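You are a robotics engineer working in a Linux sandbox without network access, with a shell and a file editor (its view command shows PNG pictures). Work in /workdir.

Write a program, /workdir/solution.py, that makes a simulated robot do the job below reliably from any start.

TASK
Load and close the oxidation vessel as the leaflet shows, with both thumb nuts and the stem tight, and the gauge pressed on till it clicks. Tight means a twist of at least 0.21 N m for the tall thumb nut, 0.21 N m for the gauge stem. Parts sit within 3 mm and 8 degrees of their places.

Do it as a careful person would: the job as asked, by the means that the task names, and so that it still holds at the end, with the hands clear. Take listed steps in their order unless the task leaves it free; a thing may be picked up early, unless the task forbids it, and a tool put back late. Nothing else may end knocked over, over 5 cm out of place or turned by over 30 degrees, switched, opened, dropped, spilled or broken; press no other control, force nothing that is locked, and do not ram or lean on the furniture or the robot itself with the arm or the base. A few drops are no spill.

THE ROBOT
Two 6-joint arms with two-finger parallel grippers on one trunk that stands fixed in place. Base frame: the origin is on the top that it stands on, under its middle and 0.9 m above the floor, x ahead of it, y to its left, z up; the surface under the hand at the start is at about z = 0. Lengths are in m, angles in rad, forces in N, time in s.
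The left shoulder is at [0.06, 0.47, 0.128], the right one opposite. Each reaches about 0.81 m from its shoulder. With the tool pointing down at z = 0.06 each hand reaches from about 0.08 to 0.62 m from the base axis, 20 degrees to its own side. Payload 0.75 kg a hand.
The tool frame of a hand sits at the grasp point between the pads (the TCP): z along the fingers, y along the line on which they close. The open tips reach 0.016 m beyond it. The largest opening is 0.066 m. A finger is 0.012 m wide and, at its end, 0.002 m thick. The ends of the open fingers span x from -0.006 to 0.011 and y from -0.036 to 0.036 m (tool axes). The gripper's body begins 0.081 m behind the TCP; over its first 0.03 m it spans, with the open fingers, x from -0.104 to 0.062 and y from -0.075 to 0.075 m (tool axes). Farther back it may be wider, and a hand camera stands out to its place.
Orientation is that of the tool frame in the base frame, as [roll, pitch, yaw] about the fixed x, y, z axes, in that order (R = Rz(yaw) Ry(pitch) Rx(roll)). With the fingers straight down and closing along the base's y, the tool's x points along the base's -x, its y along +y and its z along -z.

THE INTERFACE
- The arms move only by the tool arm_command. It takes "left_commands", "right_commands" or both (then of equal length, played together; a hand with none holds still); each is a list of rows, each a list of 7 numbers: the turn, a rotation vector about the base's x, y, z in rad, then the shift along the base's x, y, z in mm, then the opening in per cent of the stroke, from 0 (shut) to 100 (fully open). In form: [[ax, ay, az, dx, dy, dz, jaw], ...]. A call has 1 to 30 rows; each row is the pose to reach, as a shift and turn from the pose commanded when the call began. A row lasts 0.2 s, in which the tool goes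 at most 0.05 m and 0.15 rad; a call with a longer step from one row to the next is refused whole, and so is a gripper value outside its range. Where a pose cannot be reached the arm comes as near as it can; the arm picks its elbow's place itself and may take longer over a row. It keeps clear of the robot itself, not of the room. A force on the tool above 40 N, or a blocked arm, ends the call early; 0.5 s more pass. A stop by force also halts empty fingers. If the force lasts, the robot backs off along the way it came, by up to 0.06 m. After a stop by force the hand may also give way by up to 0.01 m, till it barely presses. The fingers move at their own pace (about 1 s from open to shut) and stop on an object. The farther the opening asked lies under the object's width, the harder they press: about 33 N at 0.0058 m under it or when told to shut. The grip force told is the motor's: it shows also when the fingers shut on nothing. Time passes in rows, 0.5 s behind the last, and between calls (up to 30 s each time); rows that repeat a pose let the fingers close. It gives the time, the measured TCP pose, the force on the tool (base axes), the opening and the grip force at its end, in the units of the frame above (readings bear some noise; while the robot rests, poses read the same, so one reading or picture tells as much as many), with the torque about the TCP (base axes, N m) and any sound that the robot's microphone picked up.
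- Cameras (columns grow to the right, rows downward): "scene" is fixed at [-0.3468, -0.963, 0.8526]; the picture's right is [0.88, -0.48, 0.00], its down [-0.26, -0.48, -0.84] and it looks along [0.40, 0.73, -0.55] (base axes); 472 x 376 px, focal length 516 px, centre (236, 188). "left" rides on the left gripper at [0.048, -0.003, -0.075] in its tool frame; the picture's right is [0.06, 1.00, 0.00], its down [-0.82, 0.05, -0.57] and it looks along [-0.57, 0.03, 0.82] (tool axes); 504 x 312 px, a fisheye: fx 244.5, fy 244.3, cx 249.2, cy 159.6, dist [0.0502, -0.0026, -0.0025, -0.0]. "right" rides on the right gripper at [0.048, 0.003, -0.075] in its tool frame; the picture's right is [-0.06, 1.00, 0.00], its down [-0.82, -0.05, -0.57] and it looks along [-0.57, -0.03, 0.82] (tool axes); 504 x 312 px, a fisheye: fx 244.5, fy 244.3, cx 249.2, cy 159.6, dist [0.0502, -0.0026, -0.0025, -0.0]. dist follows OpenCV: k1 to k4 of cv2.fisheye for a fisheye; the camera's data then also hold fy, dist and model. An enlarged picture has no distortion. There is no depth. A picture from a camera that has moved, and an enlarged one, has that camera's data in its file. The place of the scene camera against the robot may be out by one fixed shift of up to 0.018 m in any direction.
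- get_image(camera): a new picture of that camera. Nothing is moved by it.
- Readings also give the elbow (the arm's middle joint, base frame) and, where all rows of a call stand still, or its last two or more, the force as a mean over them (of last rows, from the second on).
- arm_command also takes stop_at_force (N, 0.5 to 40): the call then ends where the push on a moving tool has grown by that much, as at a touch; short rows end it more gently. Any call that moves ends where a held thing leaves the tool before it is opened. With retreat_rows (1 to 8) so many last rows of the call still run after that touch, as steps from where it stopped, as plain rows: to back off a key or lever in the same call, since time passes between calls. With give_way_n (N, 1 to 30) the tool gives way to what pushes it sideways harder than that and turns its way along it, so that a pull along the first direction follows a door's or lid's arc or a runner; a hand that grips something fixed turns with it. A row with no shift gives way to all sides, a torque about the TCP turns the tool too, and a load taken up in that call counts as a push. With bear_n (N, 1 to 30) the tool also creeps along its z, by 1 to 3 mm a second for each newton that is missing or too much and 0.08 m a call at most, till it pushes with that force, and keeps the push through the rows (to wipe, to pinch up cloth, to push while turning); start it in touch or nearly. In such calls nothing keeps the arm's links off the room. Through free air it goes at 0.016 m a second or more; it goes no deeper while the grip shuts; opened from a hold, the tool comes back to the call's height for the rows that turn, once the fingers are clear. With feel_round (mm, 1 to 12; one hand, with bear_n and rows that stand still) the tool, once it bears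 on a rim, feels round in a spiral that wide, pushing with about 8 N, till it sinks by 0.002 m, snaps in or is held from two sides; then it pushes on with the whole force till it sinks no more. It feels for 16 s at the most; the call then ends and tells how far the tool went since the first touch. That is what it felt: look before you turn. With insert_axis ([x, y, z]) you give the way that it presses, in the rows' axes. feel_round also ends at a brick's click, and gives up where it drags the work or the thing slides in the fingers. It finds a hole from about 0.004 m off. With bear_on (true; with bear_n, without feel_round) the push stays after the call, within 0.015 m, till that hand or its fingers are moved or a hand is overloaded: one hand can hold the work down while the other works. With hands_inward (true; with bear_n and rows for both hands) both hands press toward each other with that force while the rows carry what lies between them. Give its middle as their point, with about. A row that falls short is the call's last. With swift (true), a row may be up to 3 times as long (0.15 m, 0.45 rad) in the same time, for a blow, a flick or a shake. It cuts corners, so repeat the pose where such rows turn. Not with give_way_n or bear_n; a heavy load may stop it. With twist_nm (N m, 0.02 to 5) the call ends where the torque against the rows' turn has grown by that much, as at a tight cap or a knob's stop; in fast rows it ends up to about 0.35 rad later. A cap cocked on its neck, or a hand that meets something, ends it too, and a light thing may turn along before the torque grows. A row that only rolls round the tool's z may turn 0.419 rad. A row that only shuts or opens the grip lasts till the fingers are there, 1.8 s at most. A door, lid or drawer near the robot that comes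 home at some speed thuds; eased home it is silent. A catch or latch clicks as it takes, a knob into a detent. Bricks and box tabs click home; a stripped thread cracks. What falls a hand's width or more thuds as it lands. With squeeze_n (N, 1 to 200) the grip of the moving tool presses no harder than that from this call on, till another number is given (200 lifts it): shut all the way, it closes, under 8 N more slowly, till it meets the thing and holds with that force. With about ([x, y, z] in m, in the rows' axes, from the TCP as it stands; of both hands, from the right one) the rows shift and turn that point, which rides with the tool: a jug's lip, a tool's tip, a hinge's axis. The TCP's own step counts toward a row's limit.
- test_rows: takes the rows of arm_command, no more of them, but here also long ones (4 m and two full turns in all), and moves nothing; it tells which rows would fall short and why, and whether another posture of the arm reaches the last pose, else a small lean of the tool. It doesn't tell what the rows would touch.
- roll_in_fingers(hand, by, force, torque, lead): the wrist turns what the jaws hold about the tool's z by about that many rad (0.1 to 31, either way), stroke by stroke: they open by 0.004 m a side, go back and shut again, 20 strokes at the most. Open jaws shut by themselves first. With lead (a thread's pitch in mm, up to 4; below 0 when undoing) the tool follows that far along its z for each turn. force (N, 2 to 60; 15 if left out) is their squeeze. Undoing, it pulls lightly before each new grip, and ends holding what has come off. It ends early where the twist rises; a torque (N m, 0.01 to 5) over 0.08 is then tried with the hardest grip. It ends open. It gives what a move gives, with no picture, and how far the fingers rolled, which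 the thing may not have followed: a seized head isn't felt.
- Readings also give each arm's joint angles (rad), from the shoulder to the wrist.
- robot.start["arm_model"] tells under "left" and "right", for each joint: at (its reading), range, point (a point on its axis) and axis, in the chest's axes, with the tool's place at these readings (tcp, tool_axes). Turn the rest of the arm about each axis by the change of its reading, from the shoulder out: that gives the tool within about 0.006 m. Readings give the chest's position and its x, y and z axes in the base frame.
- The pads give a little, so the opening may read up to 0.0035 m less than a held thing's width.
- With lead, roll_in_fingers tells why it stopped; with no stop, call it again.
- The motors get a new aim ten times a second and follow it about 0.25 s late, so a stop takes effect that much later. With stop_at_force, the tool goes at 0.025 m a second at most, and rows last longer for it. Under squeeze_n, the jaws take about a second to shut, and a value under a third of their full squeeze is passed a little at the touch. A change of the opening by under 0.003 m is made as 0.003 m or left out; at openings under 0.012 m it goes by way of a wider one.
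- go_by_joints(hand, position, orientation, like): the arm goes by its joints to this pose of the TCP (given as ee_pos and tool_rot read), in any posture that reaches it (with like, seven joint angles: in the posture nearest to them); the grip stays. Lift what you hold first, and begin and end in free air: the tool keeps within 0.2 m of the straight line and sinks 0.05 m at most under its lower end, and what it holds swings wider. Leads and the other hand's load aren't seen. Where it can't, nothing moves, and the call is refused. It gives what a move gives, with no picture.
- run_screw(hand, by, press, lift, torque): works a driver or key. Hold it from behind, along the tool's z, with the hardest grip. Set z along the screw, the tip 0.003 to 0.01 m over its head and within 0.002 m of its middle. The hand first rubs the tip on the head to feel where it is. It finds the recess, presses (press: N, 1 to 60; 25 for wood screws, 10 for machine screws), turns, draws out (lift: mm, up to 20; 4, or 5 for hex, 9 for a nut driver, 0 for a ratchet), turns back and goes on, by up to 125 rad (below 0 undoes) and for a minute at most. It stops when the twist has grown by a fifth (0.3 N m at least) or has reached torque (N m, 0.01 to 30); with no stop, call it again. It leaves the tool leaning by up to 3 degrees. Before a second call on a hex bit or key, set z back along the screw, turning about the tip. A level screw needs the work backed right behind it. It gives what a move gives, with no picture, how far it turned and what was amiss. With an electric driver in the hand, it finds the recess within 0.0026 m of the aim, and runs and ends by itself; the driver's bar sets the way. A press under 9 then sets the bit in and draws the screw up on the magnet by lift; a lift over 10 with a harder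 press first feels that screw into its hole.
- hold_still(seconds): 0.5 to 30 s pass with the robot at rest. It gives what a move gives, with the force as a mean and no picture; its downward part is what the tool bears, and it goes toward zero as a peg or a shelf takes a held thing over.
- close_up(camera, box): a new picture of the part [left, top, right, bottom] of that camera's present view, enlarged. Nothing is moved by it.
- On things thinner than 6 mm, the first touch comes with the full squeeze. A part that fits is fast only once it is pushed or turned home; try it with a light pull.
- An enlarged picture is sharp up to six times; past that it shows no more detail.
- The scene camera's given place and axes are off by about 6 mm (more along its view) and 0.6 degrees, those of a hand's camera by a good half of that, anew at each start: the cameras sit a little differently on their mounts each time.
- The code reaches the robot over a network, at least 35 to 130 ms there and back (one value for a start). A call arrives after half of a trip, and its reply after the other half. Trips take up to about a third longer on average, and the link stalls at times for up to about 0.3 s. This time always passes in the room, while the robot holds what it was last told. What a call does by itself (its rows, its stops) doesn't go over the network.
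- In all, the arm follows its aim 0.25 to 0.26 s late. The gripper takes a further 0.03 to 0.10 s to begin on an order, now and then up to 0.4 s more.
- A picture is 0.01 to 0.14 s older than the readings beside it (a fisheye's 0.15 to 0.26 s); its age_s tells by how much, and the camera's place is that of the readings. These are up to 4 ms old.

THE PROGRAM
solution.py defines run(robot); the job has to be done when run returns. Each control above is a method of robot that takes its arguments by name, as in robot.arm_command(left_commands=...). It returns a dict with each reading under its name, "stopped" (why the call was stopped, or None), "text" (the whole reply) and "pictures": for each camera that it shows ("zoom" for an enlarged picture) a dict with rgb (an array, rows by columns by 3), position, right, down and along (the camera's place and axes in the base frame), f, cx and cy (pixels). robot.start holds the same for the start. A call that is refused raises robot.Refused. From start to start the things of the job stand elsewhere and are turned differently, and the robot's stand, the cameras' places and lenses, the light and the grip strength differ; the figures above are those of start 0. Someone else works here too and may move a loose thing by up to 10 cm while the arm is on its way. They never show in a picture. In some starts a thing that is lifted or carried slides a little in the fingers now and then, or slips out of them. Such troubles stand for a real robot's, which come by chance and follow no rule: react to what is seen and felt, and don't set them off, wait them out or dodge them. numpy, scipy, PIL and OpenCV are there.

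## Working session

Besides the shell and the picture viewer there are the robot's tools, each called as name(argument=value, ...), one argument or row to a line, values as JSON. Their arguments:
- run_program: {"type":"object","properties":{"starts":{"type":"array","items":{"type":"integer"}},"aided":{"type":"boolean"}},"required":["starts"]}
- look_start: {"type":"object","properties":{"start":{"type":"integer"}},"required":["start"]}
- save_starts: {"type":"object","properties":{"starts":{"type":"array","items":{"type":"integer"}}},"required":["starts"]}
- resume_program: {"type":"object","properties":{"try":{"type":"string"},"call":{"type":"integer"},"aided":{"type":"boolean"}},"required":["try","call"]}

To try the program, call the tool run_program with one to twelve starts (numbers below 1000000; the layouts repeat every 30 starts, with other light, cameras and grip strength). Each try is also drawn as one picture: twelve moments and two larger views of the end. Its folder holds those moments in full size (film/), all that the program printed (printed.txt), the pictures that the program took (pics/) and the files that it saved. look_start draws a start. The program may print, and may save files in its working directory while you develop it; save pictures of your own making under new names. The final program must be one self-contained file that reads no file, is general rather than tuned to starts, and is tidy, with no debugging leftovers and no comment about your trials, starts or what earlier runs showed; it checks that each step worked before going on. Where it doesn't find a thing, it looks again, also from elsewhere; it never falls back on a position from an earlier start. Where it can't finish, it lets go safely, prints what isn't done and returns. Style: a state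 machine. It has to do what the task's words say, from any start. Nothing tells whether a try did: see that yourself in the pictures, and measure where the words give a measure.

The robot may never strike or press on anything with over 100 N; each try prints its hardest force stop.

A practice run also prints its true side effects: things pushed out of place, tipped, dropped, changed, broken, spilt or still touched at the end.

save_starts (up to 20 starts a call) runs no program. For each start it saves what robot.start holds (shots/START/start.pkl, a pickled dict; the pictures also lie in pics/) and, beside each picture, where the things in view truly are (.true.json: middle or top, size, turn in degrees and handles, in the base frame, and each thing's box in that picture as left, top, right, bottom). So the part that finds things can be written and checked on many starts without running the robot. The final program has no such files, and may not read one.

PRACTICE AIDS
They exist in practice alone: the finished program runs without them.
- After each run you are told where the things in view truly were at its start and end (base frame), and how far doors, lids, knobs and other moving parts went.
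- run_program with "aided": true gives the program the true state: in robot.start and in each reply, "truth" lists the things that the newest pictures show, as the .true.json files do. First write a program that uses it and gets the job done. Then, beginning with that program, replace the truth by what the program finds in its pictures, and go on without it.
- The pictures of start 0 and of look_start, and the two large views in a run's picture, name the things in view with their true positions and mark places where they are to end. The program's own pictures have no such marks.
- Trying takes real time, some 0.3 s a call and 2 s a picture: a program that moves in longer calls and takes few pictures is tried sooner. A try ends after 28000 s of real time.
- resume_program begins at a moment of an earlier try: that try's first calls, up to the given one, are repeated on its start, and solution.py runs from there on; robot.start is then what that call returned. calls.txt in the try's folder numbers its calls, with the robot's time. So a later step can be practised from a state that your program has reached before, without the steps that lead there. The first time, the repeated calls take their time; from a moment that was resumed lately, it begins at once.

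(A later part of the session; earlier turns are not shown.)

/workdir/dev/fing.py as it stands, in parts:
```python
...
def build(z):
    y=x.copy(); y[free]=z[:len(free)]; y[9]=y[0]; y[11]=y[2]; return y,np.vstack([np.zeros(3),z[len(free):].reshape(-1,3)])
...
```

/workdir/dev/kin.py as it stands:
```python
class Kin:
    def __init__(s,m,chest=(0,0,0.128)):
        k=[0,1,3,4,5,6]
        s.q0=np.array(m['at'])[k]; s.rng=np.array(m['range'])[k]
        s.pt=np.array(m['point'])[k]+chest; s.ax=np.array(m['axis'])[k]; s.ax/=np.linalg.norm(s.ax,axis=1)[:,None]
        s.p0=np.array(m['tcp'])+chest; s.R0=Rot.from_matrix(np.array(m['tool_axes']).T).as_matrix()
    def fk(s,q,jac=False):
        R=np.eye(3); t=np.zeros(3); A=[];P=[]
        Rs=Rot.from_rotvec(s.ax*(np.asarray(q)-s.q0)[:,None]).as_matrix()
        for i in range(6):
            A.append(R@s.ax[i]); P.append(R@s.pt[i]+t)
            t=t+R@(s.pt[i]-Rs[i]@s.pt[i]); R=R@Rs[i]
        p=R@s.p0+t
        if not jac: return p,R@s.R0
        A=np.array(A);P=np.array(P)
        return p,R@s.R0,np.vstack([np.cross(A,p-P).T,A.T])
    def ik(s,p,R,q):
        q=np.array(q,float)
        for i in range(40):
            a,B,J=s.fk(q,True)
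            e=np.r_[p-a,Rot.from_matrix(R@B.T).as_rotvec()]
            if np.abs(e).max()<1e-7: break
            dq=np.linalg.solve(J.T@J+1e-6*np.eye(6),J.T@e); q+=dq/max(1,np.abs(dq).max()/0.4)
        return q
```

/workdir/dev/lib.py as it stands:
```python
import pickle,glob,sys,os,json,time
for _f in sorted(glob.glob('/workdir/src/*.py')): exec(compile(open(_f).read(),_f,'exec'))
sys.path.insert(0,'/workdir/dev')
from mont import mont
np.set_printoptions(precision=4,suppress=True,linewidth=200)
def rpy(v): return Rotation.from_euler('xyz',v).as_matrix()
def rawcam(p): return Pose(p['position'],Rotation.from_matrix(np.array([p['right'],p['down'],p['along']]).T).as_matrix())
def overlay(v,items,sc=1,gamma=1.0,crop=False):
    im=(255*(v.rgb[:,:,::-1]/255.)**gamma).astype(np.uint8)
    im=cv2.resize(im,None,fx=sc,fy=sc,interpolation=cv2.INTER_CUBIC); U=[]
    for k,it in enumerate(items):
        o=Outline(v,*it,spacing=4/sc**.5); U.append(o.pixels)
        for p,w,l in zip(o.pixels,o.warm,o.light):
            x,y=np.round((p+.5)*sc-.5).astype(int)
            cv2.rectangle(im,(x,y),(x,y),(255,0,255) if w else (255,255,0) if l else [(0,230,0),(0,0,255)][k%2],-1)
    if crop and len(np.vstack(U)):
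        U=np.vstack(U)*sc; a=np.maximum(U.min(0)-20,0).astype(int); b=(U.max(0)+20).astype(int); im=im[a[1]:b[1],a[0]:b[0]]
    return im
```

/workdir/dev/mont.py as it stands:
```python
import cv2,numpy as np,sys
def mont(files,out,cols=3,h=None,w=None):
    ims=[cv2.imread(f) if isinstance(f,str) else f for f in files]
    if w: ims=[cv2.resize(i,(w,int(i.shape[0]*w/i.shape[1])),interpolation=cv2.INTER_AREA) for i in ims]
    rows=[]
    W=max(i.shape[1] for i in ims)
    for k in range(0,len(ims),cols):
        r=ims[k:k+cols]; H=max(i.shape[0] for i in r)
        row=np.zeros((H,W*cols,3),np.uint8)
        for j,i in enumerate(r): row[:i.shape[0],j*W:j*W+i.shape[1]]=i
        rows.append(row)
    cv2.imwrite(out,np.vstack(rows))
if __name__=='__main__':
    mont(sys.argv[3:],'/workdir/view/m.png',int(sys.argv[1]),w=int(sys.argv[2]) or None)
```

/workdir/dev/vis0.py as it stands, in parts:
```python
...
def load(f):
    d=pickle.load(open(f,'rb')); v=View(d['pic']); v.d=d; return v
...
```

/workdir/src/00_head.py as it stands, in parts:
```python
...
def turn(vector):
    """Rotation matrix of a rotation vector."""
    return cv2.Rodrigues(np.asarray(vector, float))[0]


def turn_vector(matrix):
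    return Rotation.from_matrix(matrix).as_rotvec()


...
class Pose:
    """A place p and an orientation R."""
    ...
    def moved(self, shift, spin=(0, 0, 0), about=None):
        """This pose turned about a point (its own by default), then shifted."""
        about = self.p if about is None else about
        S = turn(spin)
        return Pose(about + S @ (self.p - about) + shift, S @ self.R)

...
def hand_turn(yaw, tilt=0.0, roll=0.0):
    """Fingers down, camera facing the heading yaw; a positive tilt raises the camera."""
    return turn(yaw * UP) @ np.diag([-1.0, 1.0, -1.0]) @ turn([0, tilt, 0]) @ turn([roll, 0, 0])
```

View /workdir/view/m.png

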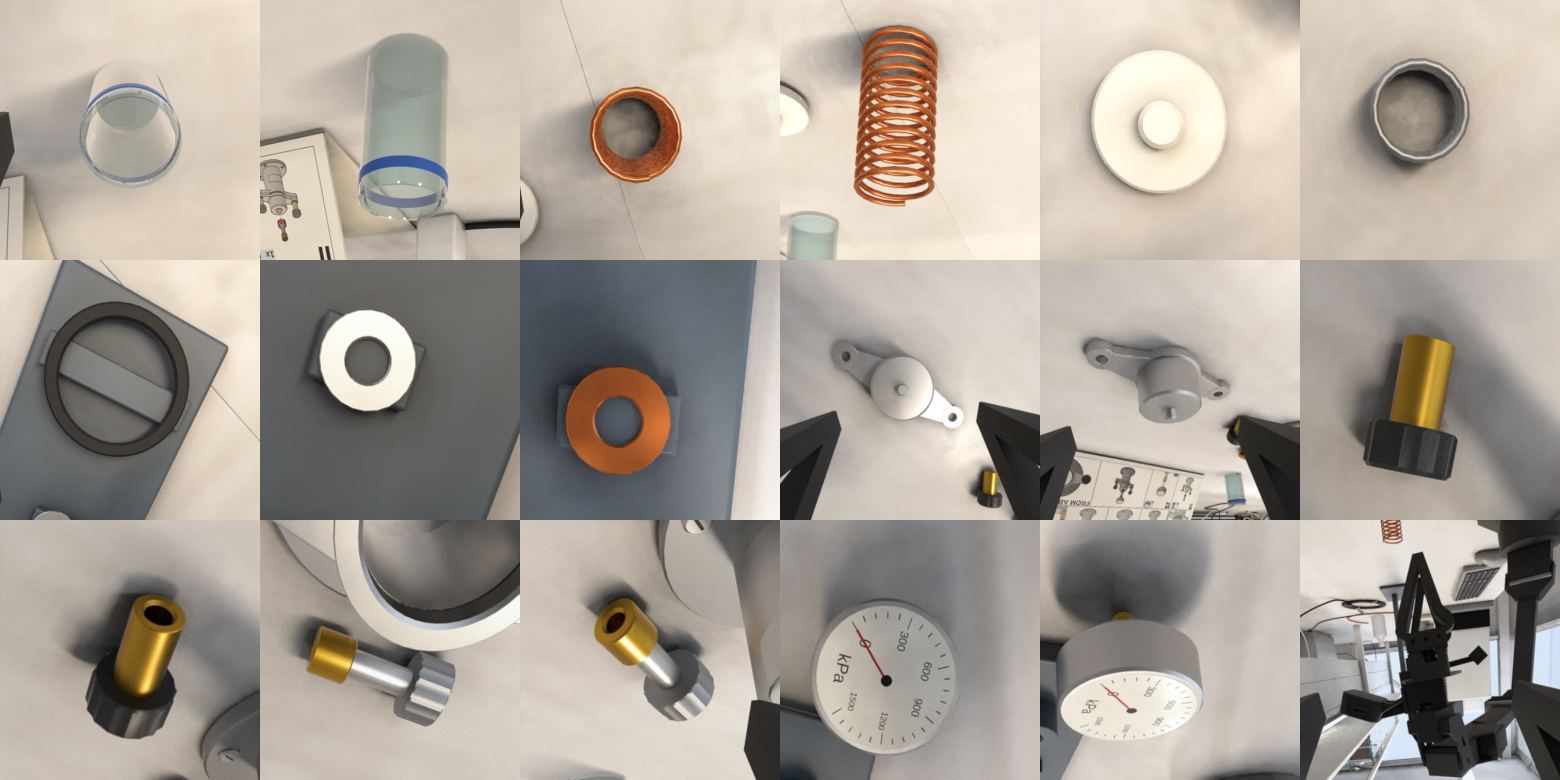

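```bash
cd /workdir; python -c "
import pickle,numpy as np
np.set_printoptions(precision=5,suppress=True,linewidth=200)
S=pickle.load(open('shots/0/start.pkl','rb'))
print([k for k in S])
for s in ('left','right'):
    for k,v in S['arm_model'][s].items(): print(s,k,np.array(v).tolist())
d=pickle.load(open('runs/009_start7/nut0.pkl','rb'))
print({k:v for k,v in d['r'].items() if k not in('truth',)})
print({k:v for k,v in d['pic'].items() if k!='rgb'})
for i in (1,5,9,13):
    S=pickle.load(open(f'shots/{i}/start.pkl','rb'));print(S['arm_model']['left']['point'][:2],S['arm_model']['right']['point'][0],S.get('chest position'),S.get('chest axes'))
"; head -c 1500 runs/009_start7/calls.txt
```

```text
['stopped', 'text', 'clock', 'left_ee_pos', 'left_tool_rot', 'left_wrist_force', 'left_moment', 'left_grip_width', 'left_grip_force', 'left_joint angles', 'left_elbow', 'right_ee_pos', 'right_tool_rot', 'right_wrist_force', 'right_moment', 'right_grip_width', 'right_grip_force', 'right_joint angles', 'right_elbow', 'chest position', 'chest axes', 'pictures', 'arm_model']
left at [0.87546, 0.12793, 0.0, 1.30952, 0.00175, 1.72351, 0.87197]
left range [[-3.05433, 3.05433], [-1.81514, 1.22173], [0.0, 0.0], [0.03491, 3.10669], [-3.05433, 3.05433], [-1.8326, 2.19911], [-3.05433, 3.05433]]
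left point [[0.06, 0.47, -0.048], [0.06, 0.47, 0.0], [0.06, 0.47, 0.0], [0.1224, 0.3953, 0.29], [0.2494, 0.2431, 0.3166], [0.3129, 0.167, 0.3299], [0.3114, 0.1684, 0.2252]]
left axis [[0.0, 0.0, -1.0], [0.7678, 0.6407, 0.0], [0.0, 0.0, 0.0], [0.7678, 0.6407, 0.0], [-0.635, 0.761, -0.133], [0.768, 0.6405, -0.0017], [0.0137, -0.0137, 0.9998]]
left slides [False, False, False, False, False, False, False]
left tcp [0.3102, 0.1697, 0.1302]
left tool_axes [[-0.9999, 0.0028, 0.013], [0.0029, 0.9999, 0.0137], [-0.0129, 0.0137, -0.9998]]
right at [0.95435, 0.62361, 0.0, 0.53861, 0.00122, 2.00329, 0.9444]
right range [[-3.05433, 3.05433], [-1.81514, 1.22173], [0.0, 0.0], [0.03491, 3.10669], [-3.05433, 3.05433], [-1.8326, 2.19911], [-3.05433, 3.05433]]
right point [[0.06, -0.47, -0.048], [0.06, -0.47, 0.0], [0.06, -0.47, 0.0], [0.1893, -0.2876, 0.2088], [0.2954, -0.1379, 0.2882], [0.3484, -0.063, 0.3279], [0.3469, -0.065, 0.2232]]
right axis [[0.0, 0.0, 1.0], [-0.8159, 0.5782, 0.0], [0.0, 0.0, 0.0], [-0.8159, 0.5782, 0.0], [0.5306, 0.7488, 0.3972], [-0.8162, 0.5778, 0.0012], [-0.0149, -0.019, -0.9997]]
right slides [False, False, False, False, False, False, False]
right tcp [0.3455, -0.0668, 0.1283]
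right tool_axes [[-0.9999, -0.0095, 0.0143], [-0.0098, 0.9998, -0.0188], [-0.0141, -0.0189, -0.9997]]
{'stopped': None, 'text': "clock: 26.6\nleft_ee_pos: [0.2481, 0.3793, 0.2817]\nleft_tool_rot: [-3.14, 0.003, -3.138]\nleft_wrist_force: [0.2, -0.1, 1.4]\nleft_moment: [-0.01, 0.02, 0.05]\nleft_grip_width: 0.066\nleft_grip_force: 0.1\nleft_joint angles: [0.449, -0.482, 0.0, 1.852, 0.0, 1.768, 0.452]\nleft_elbow: [-0.017, 0.5072, 0.4221]\nright_ee_pos: [0.3521, -0.0293, 0.125]\nright_tool_rot: [-3.137, -0.222, -2.227]\nright_wrist_force: [-4.9, -5.6, -1.4]\nright_moment: [0.04, -0.05, -0.07]\nright_grip_width: 0.066\nright_grip_force: 0.2\nright_joint angles: [0.983, 0.974, 0.0, 0.353, 0.01, 2.037, 0.07]\nright_elbow: [0.2161, -0.2362, 0.247]\nright hand out of reach, approached as far as the arm can: row 6 (row 6: the arm is stretched; short by 0.022 m and 0.087 rad)\nright joints allow a turn about the tool's z of: [2.967, -2.967]\nchest position: [-0.0, -0.0001, 0.1279]\nchest axes: [[1.0, 0.0, 0.0], [0.0, 1.0, 0.0], [0.0, 0.0, 1.0]]", 'clock': 26.6, 'left_ee_pos': [0.2481, 0.3793, 0.2817], 'left_tool_rot': [-3.14, 0.003, -3.138], 'left_wrist_force': [0.2, -0.1, 1.4], 'left_moment': [-0.01, 0.02, 0.05], 'left_grip_width': 0.066, 'left_grip_force': 0.1, 'left_joint angles': [0.449, -0.482, 0.0, 1.852, 0.0, 1.768, 0.452], 'left_elbow': [-0.017, 0.5072, 0.4221], 'right_ee_pos': [0.3521, -0.0293, 0.125], 'right_tool_rot': [-3.137, -0.222, -2.227], 'right_wrist_force': [-4.9, -5.6, -1.4], 'right_moment': [0.04, -0.05, -0.07], 'right_grip_width': 0.066, 'right_grip_force': 0.2, 'right_joint angles': [0.983, 0.974, 0.0, 0.353, 0.01, 2.037, 0.07], 'right_elbow': [0.2161, -0.2362, 0.247], 'right hand out of reach, approached as far as the arm can': 'row 6 (row 6: the arm is stretched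; short by 0.022 m and 0.087 rad)', "right joints allow a turn about the tool's z of": [2.967, -2.967], 'chest position': [-0.0, -0.0001, 0.1279], 'chest axes': [[1.0, 0.0, 0.0], [0.0, 1.0, 0.0], [0.0, 0.0, 1.0]]}
{'position': array([ 0.3309, -0.0512,  0.2081]), 'right': array([-0.7564,  0.6539, -0.0166]), 'down': array([0.5995, 0.7032, 0.3823]), 'along': array([ 0.2617,  0.2792, -0.9239]), 'f': 1190.7, 'cx': 295.9, 'cy': 599.3, 'age_s': 0.235}
[[0.06, 0.47, -0.048], [0.06, 0.47, 0.0]] [0.06, -0.47, -0.048] [0.0001, -0.0001, 0.128] [[1.0, 0.0, 0.0], [0.0, 1.0, 0.0], [0.0, 0.0, 1.0]]
[[0.06, 0.47, -0.048], [0.06, 0.47, 0.0]] [0.06, -0.47, -0.048] [-0.0001, -0.0, 0.1281] [[1.0, 0.0004, 0.0], [-0.0004, 1.0, 0.0], [0.0, 0.0, 1.0]]
[[0.06, 0.47, -0.048], [0.06, 0.47, 0.0]] [0.06, -0.47, -0.048] [0.0, -0.0, 0.1281] [[1.0, 0.0004, 0.0], [-0.0004, 1.0, 0.0], [0.0, 0.0, 1.0]]
[[0.06, 0.47, -0.048], [0.06, 0.47, 0.0]] [0.06, -0.47, -0.048] [-0.0002, 0.0001, 0.128] [[1.0, 0.0, 0.0], [0.0, 1.0, 0.0], [0.0, 0.0, 1.0]]
1 1.6 s arm_command
2 2.6 s arm_command
3 4.7 s arm_command
4 4.8 s close_up
5 7.2 s arm_command
6 7.3 s close_up
7 9.5 s arm_command
8 9.5 s close_up
9 11.7 s arm_command
10 11.8 s close_up
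11 13.0 s arm_command
12 16.1 s arm_command
13 16.2 s close_up
14 18.8 s arm_command
15 18.8 s close_up
16 21.0 s arm_command
17 21.1 s close_up
18 23.3 s arm_command
19 23.3 s close_up
20 24.7 s arm_command
21 26.6 s arm_command
22 26.6 s close_up
23 29.0 s arm_command
24 29.1 s close_up
25 31.3 s arm_command
26 31.4 s close_up
27 33.5 s arm_command
28 33.6 s close_up
29 35.0 s arm_command
30 36.0 s arm_command
31 36.0 s close_up
32 39.0 s arm_command
33 39.1 s close_up
34 41.3 s arm_command
35 41.4 s close_up
36 43.6 s arm_command
37 43.6 s close_up
38 45.2 s arm_command
39 48.2 s arm_command
40 48.2 s close_up
41 50.8 s arm_command
42 50.9 s close_up
43 52.7 s arm_command
44 52.8 s close_up
45 53.8 s arm_command
46 53.9 s close_up
47 55.1 s arm_command
48 58.1 s arm_command
49 59.3 s arm_command
50 59.3 s close_up
51 59.4 s get_image
52 61.0 s arm_command
53 61.0 s close_up
54 62.6 s arm_command
55 62.7 s close_up
56 62.8 s get_image
57 64.2 s arm_command
58 64.2 s close_up
59 65.8 s arm_command
60 67.4 s arm_command
61 69.1 s arm_command
62 69.2 s close_up
63 71.4 s arm_command
64 71.5 s close_up
65 73.7 s arm_command
66 73.8 s close_up
67 75.9 s arm_command
68 76.0 s close_up
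69 77.0 s arm_command
70 79.6 s arm_command
71 79.6 s close_up
72 82.2 s arm_command
73 82.3 s close_up
74 84
```

```bash
cd /workdir; python - <<'E'
import pickle,glob,numpy as np
print(glob.glob('runs/00[5-7]_start0/*'))
E
cat dev/a1.py; tail -40 runs/007_start0/solution.py; cat runs/007_start0/printed.txt | head -50
```

```text
['runs/006_start0/film', 'runs/006_start0/calls.txt', 'runs/006_start0/solution.py', 'runs/006_start0/printed.txt', 'runs/006_start0/pics', 'runs/006_start0/film.png', 'runs/007_start0/film', 'runs/007_start0/calls.txt', 'runs/007_start0/solution.py', 'runs/007_start0/printed.txt', 'runs/007_start0/pics', 'runs/007_start0/log.pkl', 'runs/007_start0/film.png', 'runs/005_start0/film', 'runs/005_start0/v2.pkl', 'runs/005_start0/calls.txt', 'runs/005_start0/solution.py', 'runs/005_start0/v1z.png', 'runs/005_start0/v0.png', 'runs/005_start0/v1.png', 'runs/005_start0/v2.png', 'runs/005_start0/v2z.pkl', 'runs/005_start0/v3.pkl', 'runs/005_start0/v3.png', 'runs/005_start0/v0.pkl', 'runs/005_start0/printed.txt', 'runs/005_start0/v1z.pkl', 'runs/005_start0/v1.pkl', 'runs/005_start0/pics', 'runs/005_start0/v3z.png', 'runs/005_start0/v4.png', 'runs/005_start0/v3z.pkl', 'runs/005_start0/v2z.png', 'runs/005_start0/v4.pkl', 'runs/005_start0/film.png']
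exec(open('/workdir/dev/base.py').read()); exec(open('/workdir/dev/kin.py').read())
import sys
m,log=pickle.load(open(sys.argv[1],'rb'))
K=Kin(m['right'])
last=None
for l in log:
    q=l['q'][[0,1,3,4,5,6]]
    l['qm']=K.ik(l['p'],l['R'],q); l['qc']=K.ik(l['cp'],l['cR'],q); l['dq']=l['qm']-q
print('ik-read',np.mean([l['dq'] for l in log],0),np.std([l['dq'] for l in log],0))
for l in log[:7]: print(l['tag'],np.round((l['qm']-l['qc'])*1000,1),np.round((l['p']-l['cp'])*1000,1),l['f'])
q1=log[0]['qc']
for j in range(6):
    S=[l for l in log if l['tag']=='j%d'%j]
    print('j',j,' '.join('%.0f:%.1f'%((l['qc'][j]-q1[j])*1000,(l['qm'][j]-q1[j])*1000) for l in S))
for i,l in enumerate(log):
    if l['tag'].startswith('dith'):
        h=log[i+1]
        print(l['tag'],np.round((l['qm']-l['qc'])*1000,1),np.round((l['p']-l['cp'])*1000,1),np.round((h['p']-h['cp'])*1000,1))
        p=R@s.p0+t
        if not jac: return p,R@s.R0
        A=np.array(A);P=np.array(P)
        return p,R@s.R0,np.vstack([np.cross(A,p-P).T,A.T])
    def ik(s,p,R,q):
        q=np.array(q,float)
        for i in range(40):
            a,B,J=s.fk(q,True)
            e=np.r_[p-a,Rot.from_matrix(R@B.T).as_rotvec()]
            if np.abs(e).max()<1e-7: break
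            dq=np.linalg.solve(J.T@J+1e-6*np.eye(6),J.T@e); q+=dq/max(1,np.abs(dq).max()/0.4)
        return q
def run(robot):
    L=Arm(robot,'left'); A=Arm(robot,'right'); K=Kin(robot.start['arm_model']['right'])
    L.go([0.25,0.33,0.28],down())
    C=[A.p.copy(),A.R.copy()]
    log=[]
    def rows(poses,tag):
        rr=[[*Rot.from_matrix(R@C[1].T).as_rotvec(),*((p-C[0])*1000),100] for p,R in poses]
        r=A.take(robot.arm_command(right_commands=[[float(x) for x in a] for a in rr]))
        C[0],C[1]=poses[-1]
        log.append(dict(tag=tag,cp=C[0],cR=C[1],p=A.p,R=A.R,q=A.q,f=A.f,m=r['right_moment'],t=r['clock']))
    p1=np.array([0.25,-0.04,0.19]);R1=down()
    p0,R0=C; rv=Rot.from_matrix(R1@R0.T).as_rotvec()
    rows([(p0+(p1-p0)*s,Rot.from_rotvec(rv*s).as_matrix()@R0) for s in np.linspace(0,1,9)[1:]],'go')
    for i in range(6): rows([tuple(C)]*3,'hold')
    q1=K.ik(p1,R1,A.q[[0,1,3,4,5,6]])
    for j in range(6):
        st=[0.003,0.003,0.003,0.006,0.006,0.006][j]
        for k in list(range(1,9))+list(range(7,-9,-1))+list(range(-7,1)):
            q=q1.copy(); q[j]+=k*st
            rows([K.fk(q)],'j%d'%j)
    rng=np.random.default_rng(0)
    for i in range(12):
        qt=K.ik(p1+rng.uniform(-.01,.01,3),R1,q1)
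        amp=np.array([.012,.012,.012,.025,.025,.025])
        n=[8,14][i%2]
        rows([K.fk(qt+amp*(-1)**k*(1-k/n)) for k in range(n+1)],'dith%d'%n)
        rows([tuple(C)]*3,'hold')
    pickle.dump((robot.start['arm_model'],log),open('log.pkl','wb'))
```

```bash
cd /workdir; python dev/a1.py runs/007_start0/log.pkl | head -16 | cut -c1-420
```

```text
ik-read [ 0.0003  0.0003 -0.0002 -0.0003 -0.     -0.0001] [0.0006 0.0008 0.0011 0.0008 0.001  0.0011]
go [-3.   6.5  9.1 -0.7 -4.4 -3.4] [ 1.2 -1.1 -5.8] [3.2 5.5 1.9]
hold [-2.9  5.1 11.3 -0.6 -5.2 -1.3] [ 1.  -1.4 -5.8] [2.2 5.9 0.9]
hold [-2.8  4.6 12.2 -0.6 -5.5 -1.2] [ 0.9 -1.5 -5.8] [3.3 5.7 1.5]
hold [-2.7  4.1 12.7 -0.6 -5.4 -1.1] [ 0.8 -1.6 -5.7] [2.6 5.9 1.5]
hold [-3.5  3.5 13.3 -0.6 -5.4 -2. ] [ 1.1 -1.9 -5.6] [2.1 5.3 0.8]
hold [-3.3  3.3 13.5 -0.7 -5.5 -3.7] [ 1.  -1.9 -5.6] [2.9 5.1 0.9]
hold [-3.2  2.8 14.  -0.7 -5.5 -3.6] [ 0.9 -2.  -5.5] [2.6 5.3 0.8]
j 0 3:-3.0 6:2.8 9:5.4 12:7.9 15:13.2 18:15.9 21:21.2 24:24.2 21:24.5 18:24.3 15:23.7 12:23.3 9:18.6 6:18.1 3:16.6 0:13.1 -3:8.2 -6:2.0 -9:1.6 -12:-3.3 -15:-5.0 -18:-6.3 -21:-9.5 -24:-13.2 -21:-13.4 -18:-13.5 -15:-13.7 -12:-13.7 -9:-12.7 -6:-9.3 -3:-5.8 -0:-3.7
j 1 3:-2.4 6:-3.5 9:-3.1 12:-3.7 15:-2.6 18:0.3 21:2.3 24:6.4 21:6.4 18:6.9 15:6.0 12:7.5 9:7.9 6:7.7 3:6.8 -0:4.5 -3:4.9 -6:2.1 -9:-3.1 -12:-5.7 -15:-7.2 -18:-16.2 -21:-16.6 -24:-15.4 -21:-15.9 -18:-16.6 -15:-17.8 -12:-16.9 -9:-17.5 -6:-18.1 -3:-16.9 -0:-17.0
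j 2 3:13.9 6:11.2 9:14.4 12:23.0 15:22.2 18:27.1 21:30.3 24:30.7 21:30.3 18:29.7 15:30.6 12:20.3 9:22.0 6:20.1 3:9.9 0:6.9 -3:7.7 -6:8.4 -9:7.1 -12:7.3 -15:7.1 -18:-1.2 -21:-0.8 -24:-2.6 -21:-0.4 -18:-0.4 -15:-2.4 -12:3.7 -9:1.2 -6:6.9 -3:9.2 0:7.8
j 3 6:-2.2 12:3.4 18:7.6 24:13.4 30:19.9 36:25.1 42:32.5 48:36.2 42:37.3 36:35.4 30:26.1 24:26.5 18:16.3 12:6.8 6:5.4 -0:-2.6 -6:-11.6 -12:-11.6 -18:-21.5 -24:-21.9 -30:-31.7 -36:-39.4 -42:-40.3 -48:-50.1 -42:-50.1 -36:-43.9 -30:-38.5 -24:-33.5 -18:-29.9 -12:-22.8 -6:-15.2 -0:-9.8
j 4 6:0.2 12:9.1 18:16.4 24:16.1 30:20.6 36:26.4 42:31.7 48:38.1 42:42.4 36:34.9 30:29.6 24:26.1 18:25.2 12:6.7 6:7.3 -0:-2.9 -6:-3.3 -12:-13.8 -18:-23.6 -24:-24.7 -30:-31.7 -36:-42.2 -42:-47.0 -48:-54.2 -42:-49.8 -36:-47.6 -30:-40.3 -24:-30.4 -18:-22.4 -12:-15.8 -6:-15.2 -0:-6.6
j 5 6:6.6 12:9.5 18:13.3 24:19.1 30:30.6 36:34.8 42:39.5 48:44.0 42:44.7 36:44.7 30:42.2 24:42.2 18:33.1 12:24.0 6:24.1 0:9.5 -6:10.3 -12:-3.1 -18:-3.1 -24:-14.3 -30:-14.3 -36:-25.6 -42:-25.5 -48:-35.7 -42:-35.9 -36:-35.9 -30:-36.7 -24:-25.2 -18:-23.6 -12:-13.7 -6:-11.6 0:-3.2
dith8 [ 5.5  1.3 10.  -4.5 -6.1  4. ] [-1.8  0.  -3.6] [-1.8 -0.1 -3.6]
dith14 [  2.  -10.9  12.1  -5.1  -7.1   2.1] [-0.5 -1.5  1.5] [-0.5 -1.5  1.5]
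```

```bash
mkdir -p /workdir/exp; cd /workdir; cat > src/30_arm.py <<'E'
# --------------------------------------------------------------------- arm

TOOL = np.array([[0.0, 0, 1], [0, 1, 0], [-1, 0, 0]])
LOWEST = np.array([-2.9, 0.22, 0.3, -1.9, 0.3, -2.88])
HIGHEST = np.array([2.9, 2.6, 2.75, 1.9, 2.13, 2.88])
PLAY = np.array([6, 11, 6, 3.5, 3.5, 8]) * 0.001


class Linkage:
    """Kinematics: heading, shoulder, elbow, forearm roll, wrist pitch, wrist roll."""

    def __init__(self, model, chest):
        points = np.array(model["point"])
        self.shoulder = points[1] + chest
        self.upper = np.linalg.norm(points[3] - points[1])
        self.fore = np.linalg.norm(points[5] - points[3])
        self.hand = np.linalg.norm(model["tcp"] - points[5])

    def elbow(self, q):
        return self.shoulder + self.upper * turn(q[0] * UP) @ [np.cos(q[1]), 0, np.sin(q[1])]

    def pose(self, q):
        R = turn(q[0] * UP) @ turn([0, q[2] - q[1], 0])
        wrist = self.elbow(q) + self.fore * R[:, 0]
        R = R @ turn([q[3], 0, 0]) @ turn([0, q[4], 0]) @ turn([q[5], 0, 0]) @ TOOL
        return Pose(wrist + self.hand * R[:, 2], R)

    def joints(self, pose):
        w = pose.p - self.hand * pose.axis - self.shoulder
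        a, b = self.upper, self.fore
        bend = np.arccos(np.clip((w @ w - a * a - b * b) / (2 * a * b), -1, 1))
        heading = np.arctan2(w[1], w[0])
        lift = np.arctan2(w[2], np.hypot(w[0], w[1])) + np.arctan2(b * np.sin(bend), a + b * np.cos(bend))
        M = (turn(heading * UP) @ turn([0, bend - lift, 0])).T @ pose.R @ TOOL.T
        return np.array([heading, lift, bend, np.arctan2(M[1, 0], -M[2, 0]),
                         np.arccos(np.clip(M[0, 0], -1, 1)), np.arctan2(M[0, 1], M[0, 2])])
E
cat > dev/build.py <<'E'
import sys,glob,base64,pickle
# usage: build.py [extra files...]  -> solution.py = src/*.py + extras
parts=[open(f).read().strip('\n') for f in sorted(glob.glob('/workdir/src/*.py'))]
for f in sys.argv[1:]:
    parts.append('STATE=%r'%base64.b64encode(open(f,'rb').read()) if f.endswith('.pkl') else open(f).read().strip('\n'))
open('/workdir/solution.py','w').write('\n\n\n'.join(parts)+'\n')
compile(open('/workdir/solution.py').read(),'solution.py','exec')
E
cat > exp/e1.py <<'E'
import pickle
def run(robot):
    s='right'; K=Linkage(robot.start['arm_model'][s],np.array([0,0,.128]))
    rd=lambda r:Pose(r[s+'_ee_pos'],Rotation.from_euler('xyz',r[s+'_tool_rot']).as_matrix())
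    robot.arm_command(left_commands=[[0,0,0,0,40*i,0,100] for i in range(1,5)])
    C=[rd(robot.start)]; log=[]
    def rows(poses,tag):
        r=robot.arm_command(right_commands=[[*map(float,turn_vector(P.R@C[0].R.T)),*map(float,(P.p-C[0].p)*1000),100] for P in poses])
        C[0]=poses[-1]; log.append((tag,K.joints(C[0]),K.joints(rd(r)),np.r_[r[s+'_wrist_force'],r[s+'_moment']],r['clock']))
    T=Pose([.27,-.04,.17],hand_turn(0.6)); q0=K.joints(C[0]); q1=K.joints(T)
    rows([K.pose(q0+(q1-q0)*t) for t in np.linspace(0,1,9)[1:]],'go')
    for mode in 'ABC':
        for name,d,n in(('z',[0,0,-.001],12),('x',[.001,0,0],12)):
            d=np.array(d)
            rows([T.moved(-d*20)]*2,'pre'); rows([T.moved(-d*10),T],'pre')
            for k in range(1,n+1):
                P=T.moved(d*k)
                rows({'A':[P],'B':[P.moved(0,[0,0,.03]),P],'C':[P.moved(0,[0,0,.03*(-1)**i]) for i in range(4)]+[P]}[mode],mode+name)
    # repeatability of longer approaches
    rng=np.random.default_rng(0)
    for k in range(10):
        P=T.moved(rng.uniform(-.002,.002,3))
        rows([P.moved([.008,-.008,.012])]*2,'pre'); rows([P.moved(np.array([.008,-.008,.012])*t) for t in(.5,.15,0)],'R')
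    pickle.dump(log,open('log.pkl','wb'))
E
python dev/build.py exp/e1.py
```

```text
(no output)
```

run_program(
  starts=[0],
  aided=true,
)

```text
start 0: the program ran to its end; ended at 122 s after 106 calls; force stops 0; side effects: none; picture: runs/010_start0/film.png
truly, at the start (base frame, m): glass liner middle [0.368, -0.113, 0.042], turned 10.0 degrees; copper coil middle [0.3, 0.113, 0.037], turned -103.0 degrees; white liner cover middle [0.444, 0.242, 0.009], turned -85.0 degrees; hold-down spring middle [0.162, 0.303, 0.008], turned -74.0 degrees; black seal ring middle [0.081, 0.216, 0.018], turned -89.0 degrees; steel vessel head middle [0.276, -0.347, 0.025], turned 48.0 degrees; copper gasket middle [0.108, -0.165, 0.017], turned -81.0 degrees; tall thumb nut middle [0.08, -0.042, 0.016], turned 87.0 degrees; tall thumb nut middle [0.328, -0.041, 0.012], turned -37.0 degrees; gauge stem middle [0.327, -0.196, 0.012], turned -126.0 degrees; pressure gauge middle [0.215, -0.136, 0.02], turned 123.0 degrees; leaflet middle [0.55, -0.171, 0.133], turned -99.0 degrees; rib board middle [0.082, 0.156, 0.008], turned -89.0 degrees; peg board middle [0.106, -0.153, 0.011], turned -81.0 degrees
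truly, at the end (base frame, m): glass liner middle [0.368, -0.113, 0.042], turned 10.0 degrees; copper coil middle [0.3, 0.113, 0.037], turned -103.0 degrees; white liner cover middle [0.444, 0.242, 0.009], turned -85.0 degrees; hold-down spring middle [0.162, 0.303, 0.008], turned -74.0 degrees; black seal ring middle [0.081, 0.216, 0.018], turned -89.0 degrees; steel vessel head middle [0.276, -0.347, 0.025], turned 48.0 degrees; steel washer middle [0.082, 0.146, 0.017], turned -89.0 degrees; steel washer middle [0.083, 0.096, 0.017], turned -89.0 degrees; copper gasket middle [0.108, -0.165, 0.017], turned -81.0 degrees; tall thumb nut middle [0.08, -0.042, 0.016], turned 87.0 degrees; tall thumb nut middle [0.328, -0.041, 0.012], turned -37.0 degrees; gauge stem middle [0.327, -0.196, 0.012], turned -126.0 degrees; pressure gauge middle [0.215, -0.136, 0.02], turned 123.0 degrees; peg board middle [0.106, -0.153, 0.011], turned -81.0 degrees; leaflet middle [0.55, -0.171, 0.133], turned -99.0 degrees; rib board middle [0.082, 0.156, 0.008], turned -89.0 degrees
```

```bash
cd /workdir; python - <<'E'
import pickle,numpy as np
np.set_printoptions(precision=1,suppress=True,linewidth=220)
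L=pickle.load(open('runs/010_start0/log.pkl','rb'))
for tag in ('Az','Bz','Cz','Ax','Bx','Cx','R'):
    S=[l for l in L if l[0]==tag]; d=np.array([(l[2]-l[1])*1000 for l in S]); 
    print(tag,'step',np.diff([l[1]*1000 for l in S],axis=0).mean(0),'sd',d.std(0))
    for j in(0,1,2,4): print('   ',j,d[:,j])
E
```

```text
Az step [ 0.  -0.2  3.1  0.  -3.2  0. ] sd [0.3 1.9 2.1 0.5 0.9 0.3]
    0 [-4.8 -5.  -4.6 -4.9 -5.  -4.7 -5.  -4.7 -4.7 -4.  -4.  -4.3]
    1 [-4.8 -4.7 -4.1 -3.3 -3.1 -3.6 -1.4 -1.4 -1.5  0.6  0.7 -0.3]
    2 [ 5.7  3.5  5.1  4.4  9.5  7.9  9.1  6.1  6.6  8.9  7.1 10.3]
    4 [-0.9 -0.5  0.3 -0.  -1.2 -1.1 -2.8  0.2 -0.4 -2.4 -0.4 -1. ]
Bz step [ 0.  -0.2  3.1  0.  -3.2  0. ] sd [0.8 1.5 3.3 1.7 3.6 2.3]
    0 [-9.9 -8.6 -8.  -8.8 -8.2 -7.9 -7.6 -7.8 -7.3 -7.2 -6.8 -7.1]
    1 [-1.2 -1.2 -1.7 -0.6  0.3  0.1  1.4  0.2  0.9  3.5  2.6  1.6]
    2 [10.8 11.7  8.6 10.1  9.9 11.3 10.3  8.7  7.8  8.7  3.9 -0.4]
    4 [-2.5 -6.  -0.6  0.5  0.9 -3.3 -2.5 -4.8 -1.4  0.8  6.6  5.4]
Cz step [ 0.  -0.2  3.1  0.  -3.2  0. ] sd [0.6 2.  2.3 1.3 3.3 2.9]
    0 [-7.5 -6.9 -7.7 -7.2 -6.8 -6.4 -6.5 -6.3 -6.3 -5.8 -5.9 -6.1]
    1 [-2.  -1.6 -2.  -0.9  0.8  1.3  0.3  2.3  1.3  3.3  3.5  3.5]
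    2 [11.3 10.1 11.  11.  12.  13.8  9.2 10.4  5.5  5.4  9.6  8.6]
    4 [-4.6 -0.4 -4.  -1.5 -1.6  0.5 -5.7 -4.8  3.6  5.5 -3.4 -1.8]
Ax step [-1.9 -1.8 -2.9  0.   1.1 -1.9] sd [1.  1.8 2.6 0.5 1.2 1.1]
    0 [0.3 1.7 3.4 2.3 3.3 3.9 2.8 1.1 2.1 1.5 1.8 2.3]
    1 [21.1 17.2 18.3 16.9 18.3 16.8 17.5 14.2 15.6 17.8 18.6 20.1]
    2 [25.6 20.8 20.8 20.7 22.7 20.9 21.1 16.1 19.1 23.3 24.2 25.3]
    4 [-0.9  0.   2.  -0.1 -0.6 -0.4  0.2  1.8  0.3 -1.7 -1.8 -1.4]
Bx step [-1.9 -1.8 -2.9  0.   1.1 -1.9] sd [1.1 1.4 2.3 1.2 2.  1.7]
    0 [2.8 3.7 4.  3.8 0.3 2.4 2.4 3.2 3.1 2.4 4.4 4.1]
    1 [16.1 18.4 18.9 17.  16.1 16.7 18.1 20.8 19.  17.  17.7 16.2]
    2 [20.  22.3 23.8 22.8 19.2 20.  21.4 25.7 26.8 20.6 21.5 20. ]
    4 [ 0.8 -1.  -1.5 -2.3 -1.9 -1.3 -1.1 -4.5 -5.2  0.8  1.1  1. ]
Cx step [-1.9 -1.8 -2.9  0.   1.1 -1.9] sd [1.5 2.1 3.2 1.6 3.8 2.4]
    0 [ 3.1  1.5  2.4  4.7 -0.2  1.9  1.   3.   4.2  4.  -0.   1.4]
    1 [21.8 14.7 16.8 18.5 15.5 13.5 15.  17.2 17.2 16.5 17.8 18.4]
    2 [28.  18.1 21.1 23.5 18.8 15.9 17.7 18.8 18.9 21.9 22.9 23.6]
    4 [-7.9 -4.3 -2.  -5.7  3.5  3.7  2.4  1.7 -4.1 -3.2 -5.3 -5.4]
R step [-0.1 -0.9 -2.3  0.   1.4 -0.1] sd [1.1 3.4 3.  0.5 2.2 1. ]
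    0 [-7.2 -8.4 -8.4 -7.5 -8.  -7.7 -5.8 -8.1 -9.4 -9.8]
    1 [ 7.7 11.  13.  18.  11.1 18.2 13.5 16.  14.5 18.3]
    2 [ 5.8 12.4 12.  16.5 11.4 13.2 13.1 17.8 13.4 12.9]
    4 [-3.2 -3.  -4.1 -8.1 -5.4 -6.1 -4.9 -9.7 -5.9 -2.4]
```

```bash
cd /workdir; python - <<'E'
exec(open('dev/lib.py').read())
np.set_printoptions(precision=1,suppress=True,linewidth=220)
L=pickle.load(open('runs/010_start0/log.pkl','rb'))
K=Linkage(pickle.load(open('shots/0/start.pkl','rb'))['arm_model']['right'],np.array([0,0,.128]))
for tag in ('Az','Bz','Cz','Ax','Bx','R'):
    S=[l for l in L if l[0]==tag]; 
    R=turn(-S[0][1][0]*UP)
    d=np.array([np.r_[R@(K.pose(l[2]).p-K.pose(l[1]).p),R@turn_vector(K.pose(l[2]).R@K.pose(l[1]).R.T)]*1000 for l in S]); F=np.array([R@l[3][:3] for l in S])
    print(tag,'sd',d.std(0))
    for j,n in((0,'rad'),(1,'tan'),(2,'z'),(4,'pitch')): print('   ',n,d[:,j],F[:,j] if j<3 else '')
E
```

```text
Az sd [0.4 0.1 0.7 0.5 1.6 0.4]
    rad [-0.8 -0.5 -1.  -0.8 -1.7 -1.3 -1.3 -1.3 -1.3 -1.5 -1.5 -2.1] [7.3 5.3 5.2 5.3 6.9 6.5 6.5 6.3 5.9 5.9 5.  6.5]
    tan [-0.8 -0.7 -0.7 -0.6 -0.7 -0.7 -0.7 -0.5 -0.5 -0.4 -0.4 -0.6] [-0.1  0.7  0.1 -0.1  1.1 -0.4 -1.  -0.4 -0.6 -0.1 -0.2  0.4]
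    z [-4.  -3.3 -3.5 -2.9 -4.3 -4.1 -3.4 -2.5 -2.7 -2.4 -1.8 -3.2] [1.  1.4 1.2 1.1 0.7 0.6 1.4 1.9 1.3 1.6 1.9 0.7]
    pitch [ 9.6  7.7  9.6  7.7 11.3 10.5  7.7  7.7  7.7  6.   6.   9.6] 
Bz sd [0.5 0.4 1.5 1.7 2.4 2.3]
    rad [-1.7 -1.2 -1.6 -2.2 -2.3 -1.8 -1.8 -0.9 -1.4 -2.2 -2.3 -1. ] [1.9 3.9 6.  2.6 1.7 6.5 5.7 5.8 4.  1.9 2.3 2.9]
    tan [-2.4 -2.5 -2.4 -1.6 -1.9 -2.1 -1.4 -1.3 -1.4 -1.5 -1.5 -1.7] [-1.3  0.7 -0.2 -0.1 -0.4  0.4 -0.8 -1.2  0.7 -0.3 -0.3 -0.8]
    z [-3.8 -4.1 -3.4 -3.3 -2.8 -3.3 -2.4 -2.5 -1.9 -0.9  0.1  0.9] [ 0.8  0.8  1.7  0.4 -0.3  1.2  0.4  0.7  0.5  0.5  0.6  1.1]
    pitch [ 9.4  6.9  9.7 11.1 10.4  7.8  6.3  3.6  5.5  5.9  7.8  3.3] 
Cz sd [0.6 0.3 1.4 1.4 3.4 2.6]
    rad [-1.4 -2.  -1.4 -2.  -2.3 -3.1 -0.9 -1.4 -1.9 -2.4 -1.5 -1.6] [5.3 3.8 6.1 6.5 4.1 1.1 5.4 5.5 3.9 2.1 4.3 4.3]
    tan [-1.8 -1.6 -1.1 -1.4 -1.8 -1.2 -1.4 -1.3 -1.3 -0.6 -1.  -1.2] [-0.4  0.1 -0.1  0.2 -0.1  0.3 -0.6 -0.6 -0.5 -0.6  0.   0.1]
    z [-4.3 -3.8 -4.2 -3.7 -3.2 -3.5 -2.6 -2.  -1.   0.  -1.2 -0.9] [ 1.1 -0.2  2.   1.2  1.1 -0.2  1.7  1.9  0.8  1.3  1.3  1.2]
    pitch [ 8.6 11.3  8.9 10.3  9.6 13.1  3.3  3.3  7.7  7.6  2.8  3.3] 
Ax sd [0.5 0.5 0.3 0.5 0.3 1. ]
    rad [-6.  -5.  -5.5 -4.9 -5.3 -4.9 -5.1 -4.2 -4.6 -5.1 -5.3 -5.7] [-6.4 -6.1 -4.6 -6.  -5.6 -7.  -5.  -6.7 -6.6 -5.8 -6.  -6.2]
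    tan [2.5 3.2 3.7 3.5 4.  4.3 3.7 2.9 3.4 3.2 3.3 3.6] [ 0.  -0.5  1.1  0.3 -0.6  0.5 -0.5  0.2  0.5  0.5 -0.4  0.9]
    z [2.4 2.  2.5 1.9 2.  1.8 2.1 2.  1.8 1.6 1.7 2.1] [-1.6 -1.7 -1.4 -1.4 -1.9 -1.8 -1.8 -2.1 -1.9 -2.4 -2.5 -2.5]
    pitch [3.6 3.6 4.6 3.6 3.6 3.6 3.6 3.6 3.6 3.6 3.6 3.6] 
Bx sd [0.3 0.4 0.4 1.2 1.4 1.4]
    rad [-5.  -5.2 -5.4 -4.9 -4.2 -4.5 -4.9 -5.2 -5.2 -5.  -5.3 -4.9] [-6.2 -5.5 -5.9 -5.3 -6.1 -5.  -5.6 -6.  -5.6 -6.2 -6.7 -5. ]
    tan [3.3 3.6 3.6 3.5 2.7 3.3 3.4 3.6 3.6 3.4 4.2 4.1] [-0.1 -1.  -0.  -0.5  0.6 -0.  -0.1 -0.8 -0.1  0.4  0.7  1.1]
    z [1.7 2.1 1.9 1.3 2.  2.  2.3 2.3 1.1 2.  2.1 1.8] [-1.8 -1.1 -1.2 -1.2 -2.2 -1.6 -1.1 -2.  -1.5 -2.2 -0.6 -0.7]
    pitch [4.6 2.9 3.4 3.4 1.  1.9 1.9 0.2 2.4 4.2 4.7 4.7] 
R sd [0.5 0.5 1.1 0.5 2.6 1. ]
    rad [-0.9 -2.4 -2.2 -2.5 -1.8 -2.3 -2.3 -2.4 -2.2 -3. ] [ 4.   1.7  3.3  1.4  3.1  1.3  4.2 -0.1  3.  -1.8]
    tan [-1.6 -2.2 -2.2 -1.8 -1.9 -1.8 -0.9 -1.9 -2.4 -2.7] [-1.1 -1.2  0.4 -1.5  0.4 -0.4 -0.1 -0.9  0.3 -0.7]
    z [1.9 1.5 2.6 3.7 1.9 4.7 2.5 2.3 2.9 4.9] [2.1 1.  1.9 0.4 2.1 1.3 2.  1.4 1.3 1. ]
    pitch [ -5.2  -1.6  -5.2  -9.7  -5.2 -11.   -5.2  -7.9  -7.1  -7.9] 
```

```bash
cd /workdir/runs/008_start7; python ../../dev/mont.py 4 390 c00.png c03.png c06.png c09.png c12.png c17.png c21.png c27.png; cd ../009_start7; python -c "
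import pickle
for j in(100,60,20,0): print(j,pickle.load(open(f'left_f{j}.pkl','rb'))['r']['left_grip_width'],pickle.load(open(f'right_f{j}.pkl','rb'))['r']['right_grip_width'])
print(pickle.load(open('/workdir/view/ba2.pkl','rb'))[0])"
```

```text
100 0.066 0.066
60 0.0401 0.0401
20 0.0129 0.0129
0 0.0 0.0
{'Rf': np.float64(0.05177589321114691), 'Rf0': np.float64(0.051736347102583485), 'zf': np.float64(0.00719361754866134), 'Rb': np.float64(0.03086539433647744), 'Rw': np.float64(0.029985201500311625), 'Ri': np.float64(0.02368089397225888), 'zi': np.float64(0.08670967645533766), 'zr': np.float64(0.08791522422797526), 'ys': np.float64(0.062), 'Rbo': np.float64(0.011783338381427593), 'ze': np.float64(0.0878744476194383), 'Rs': np.float64(0.003796592031628553), 'zs': np.float64(0.11009342091556626), 'Rsc': np.float64(0.04309094044855007), 'rsc': np.float64(0.004075971828118118), 'zsc': np.float64(0.009374743915860604)}
```

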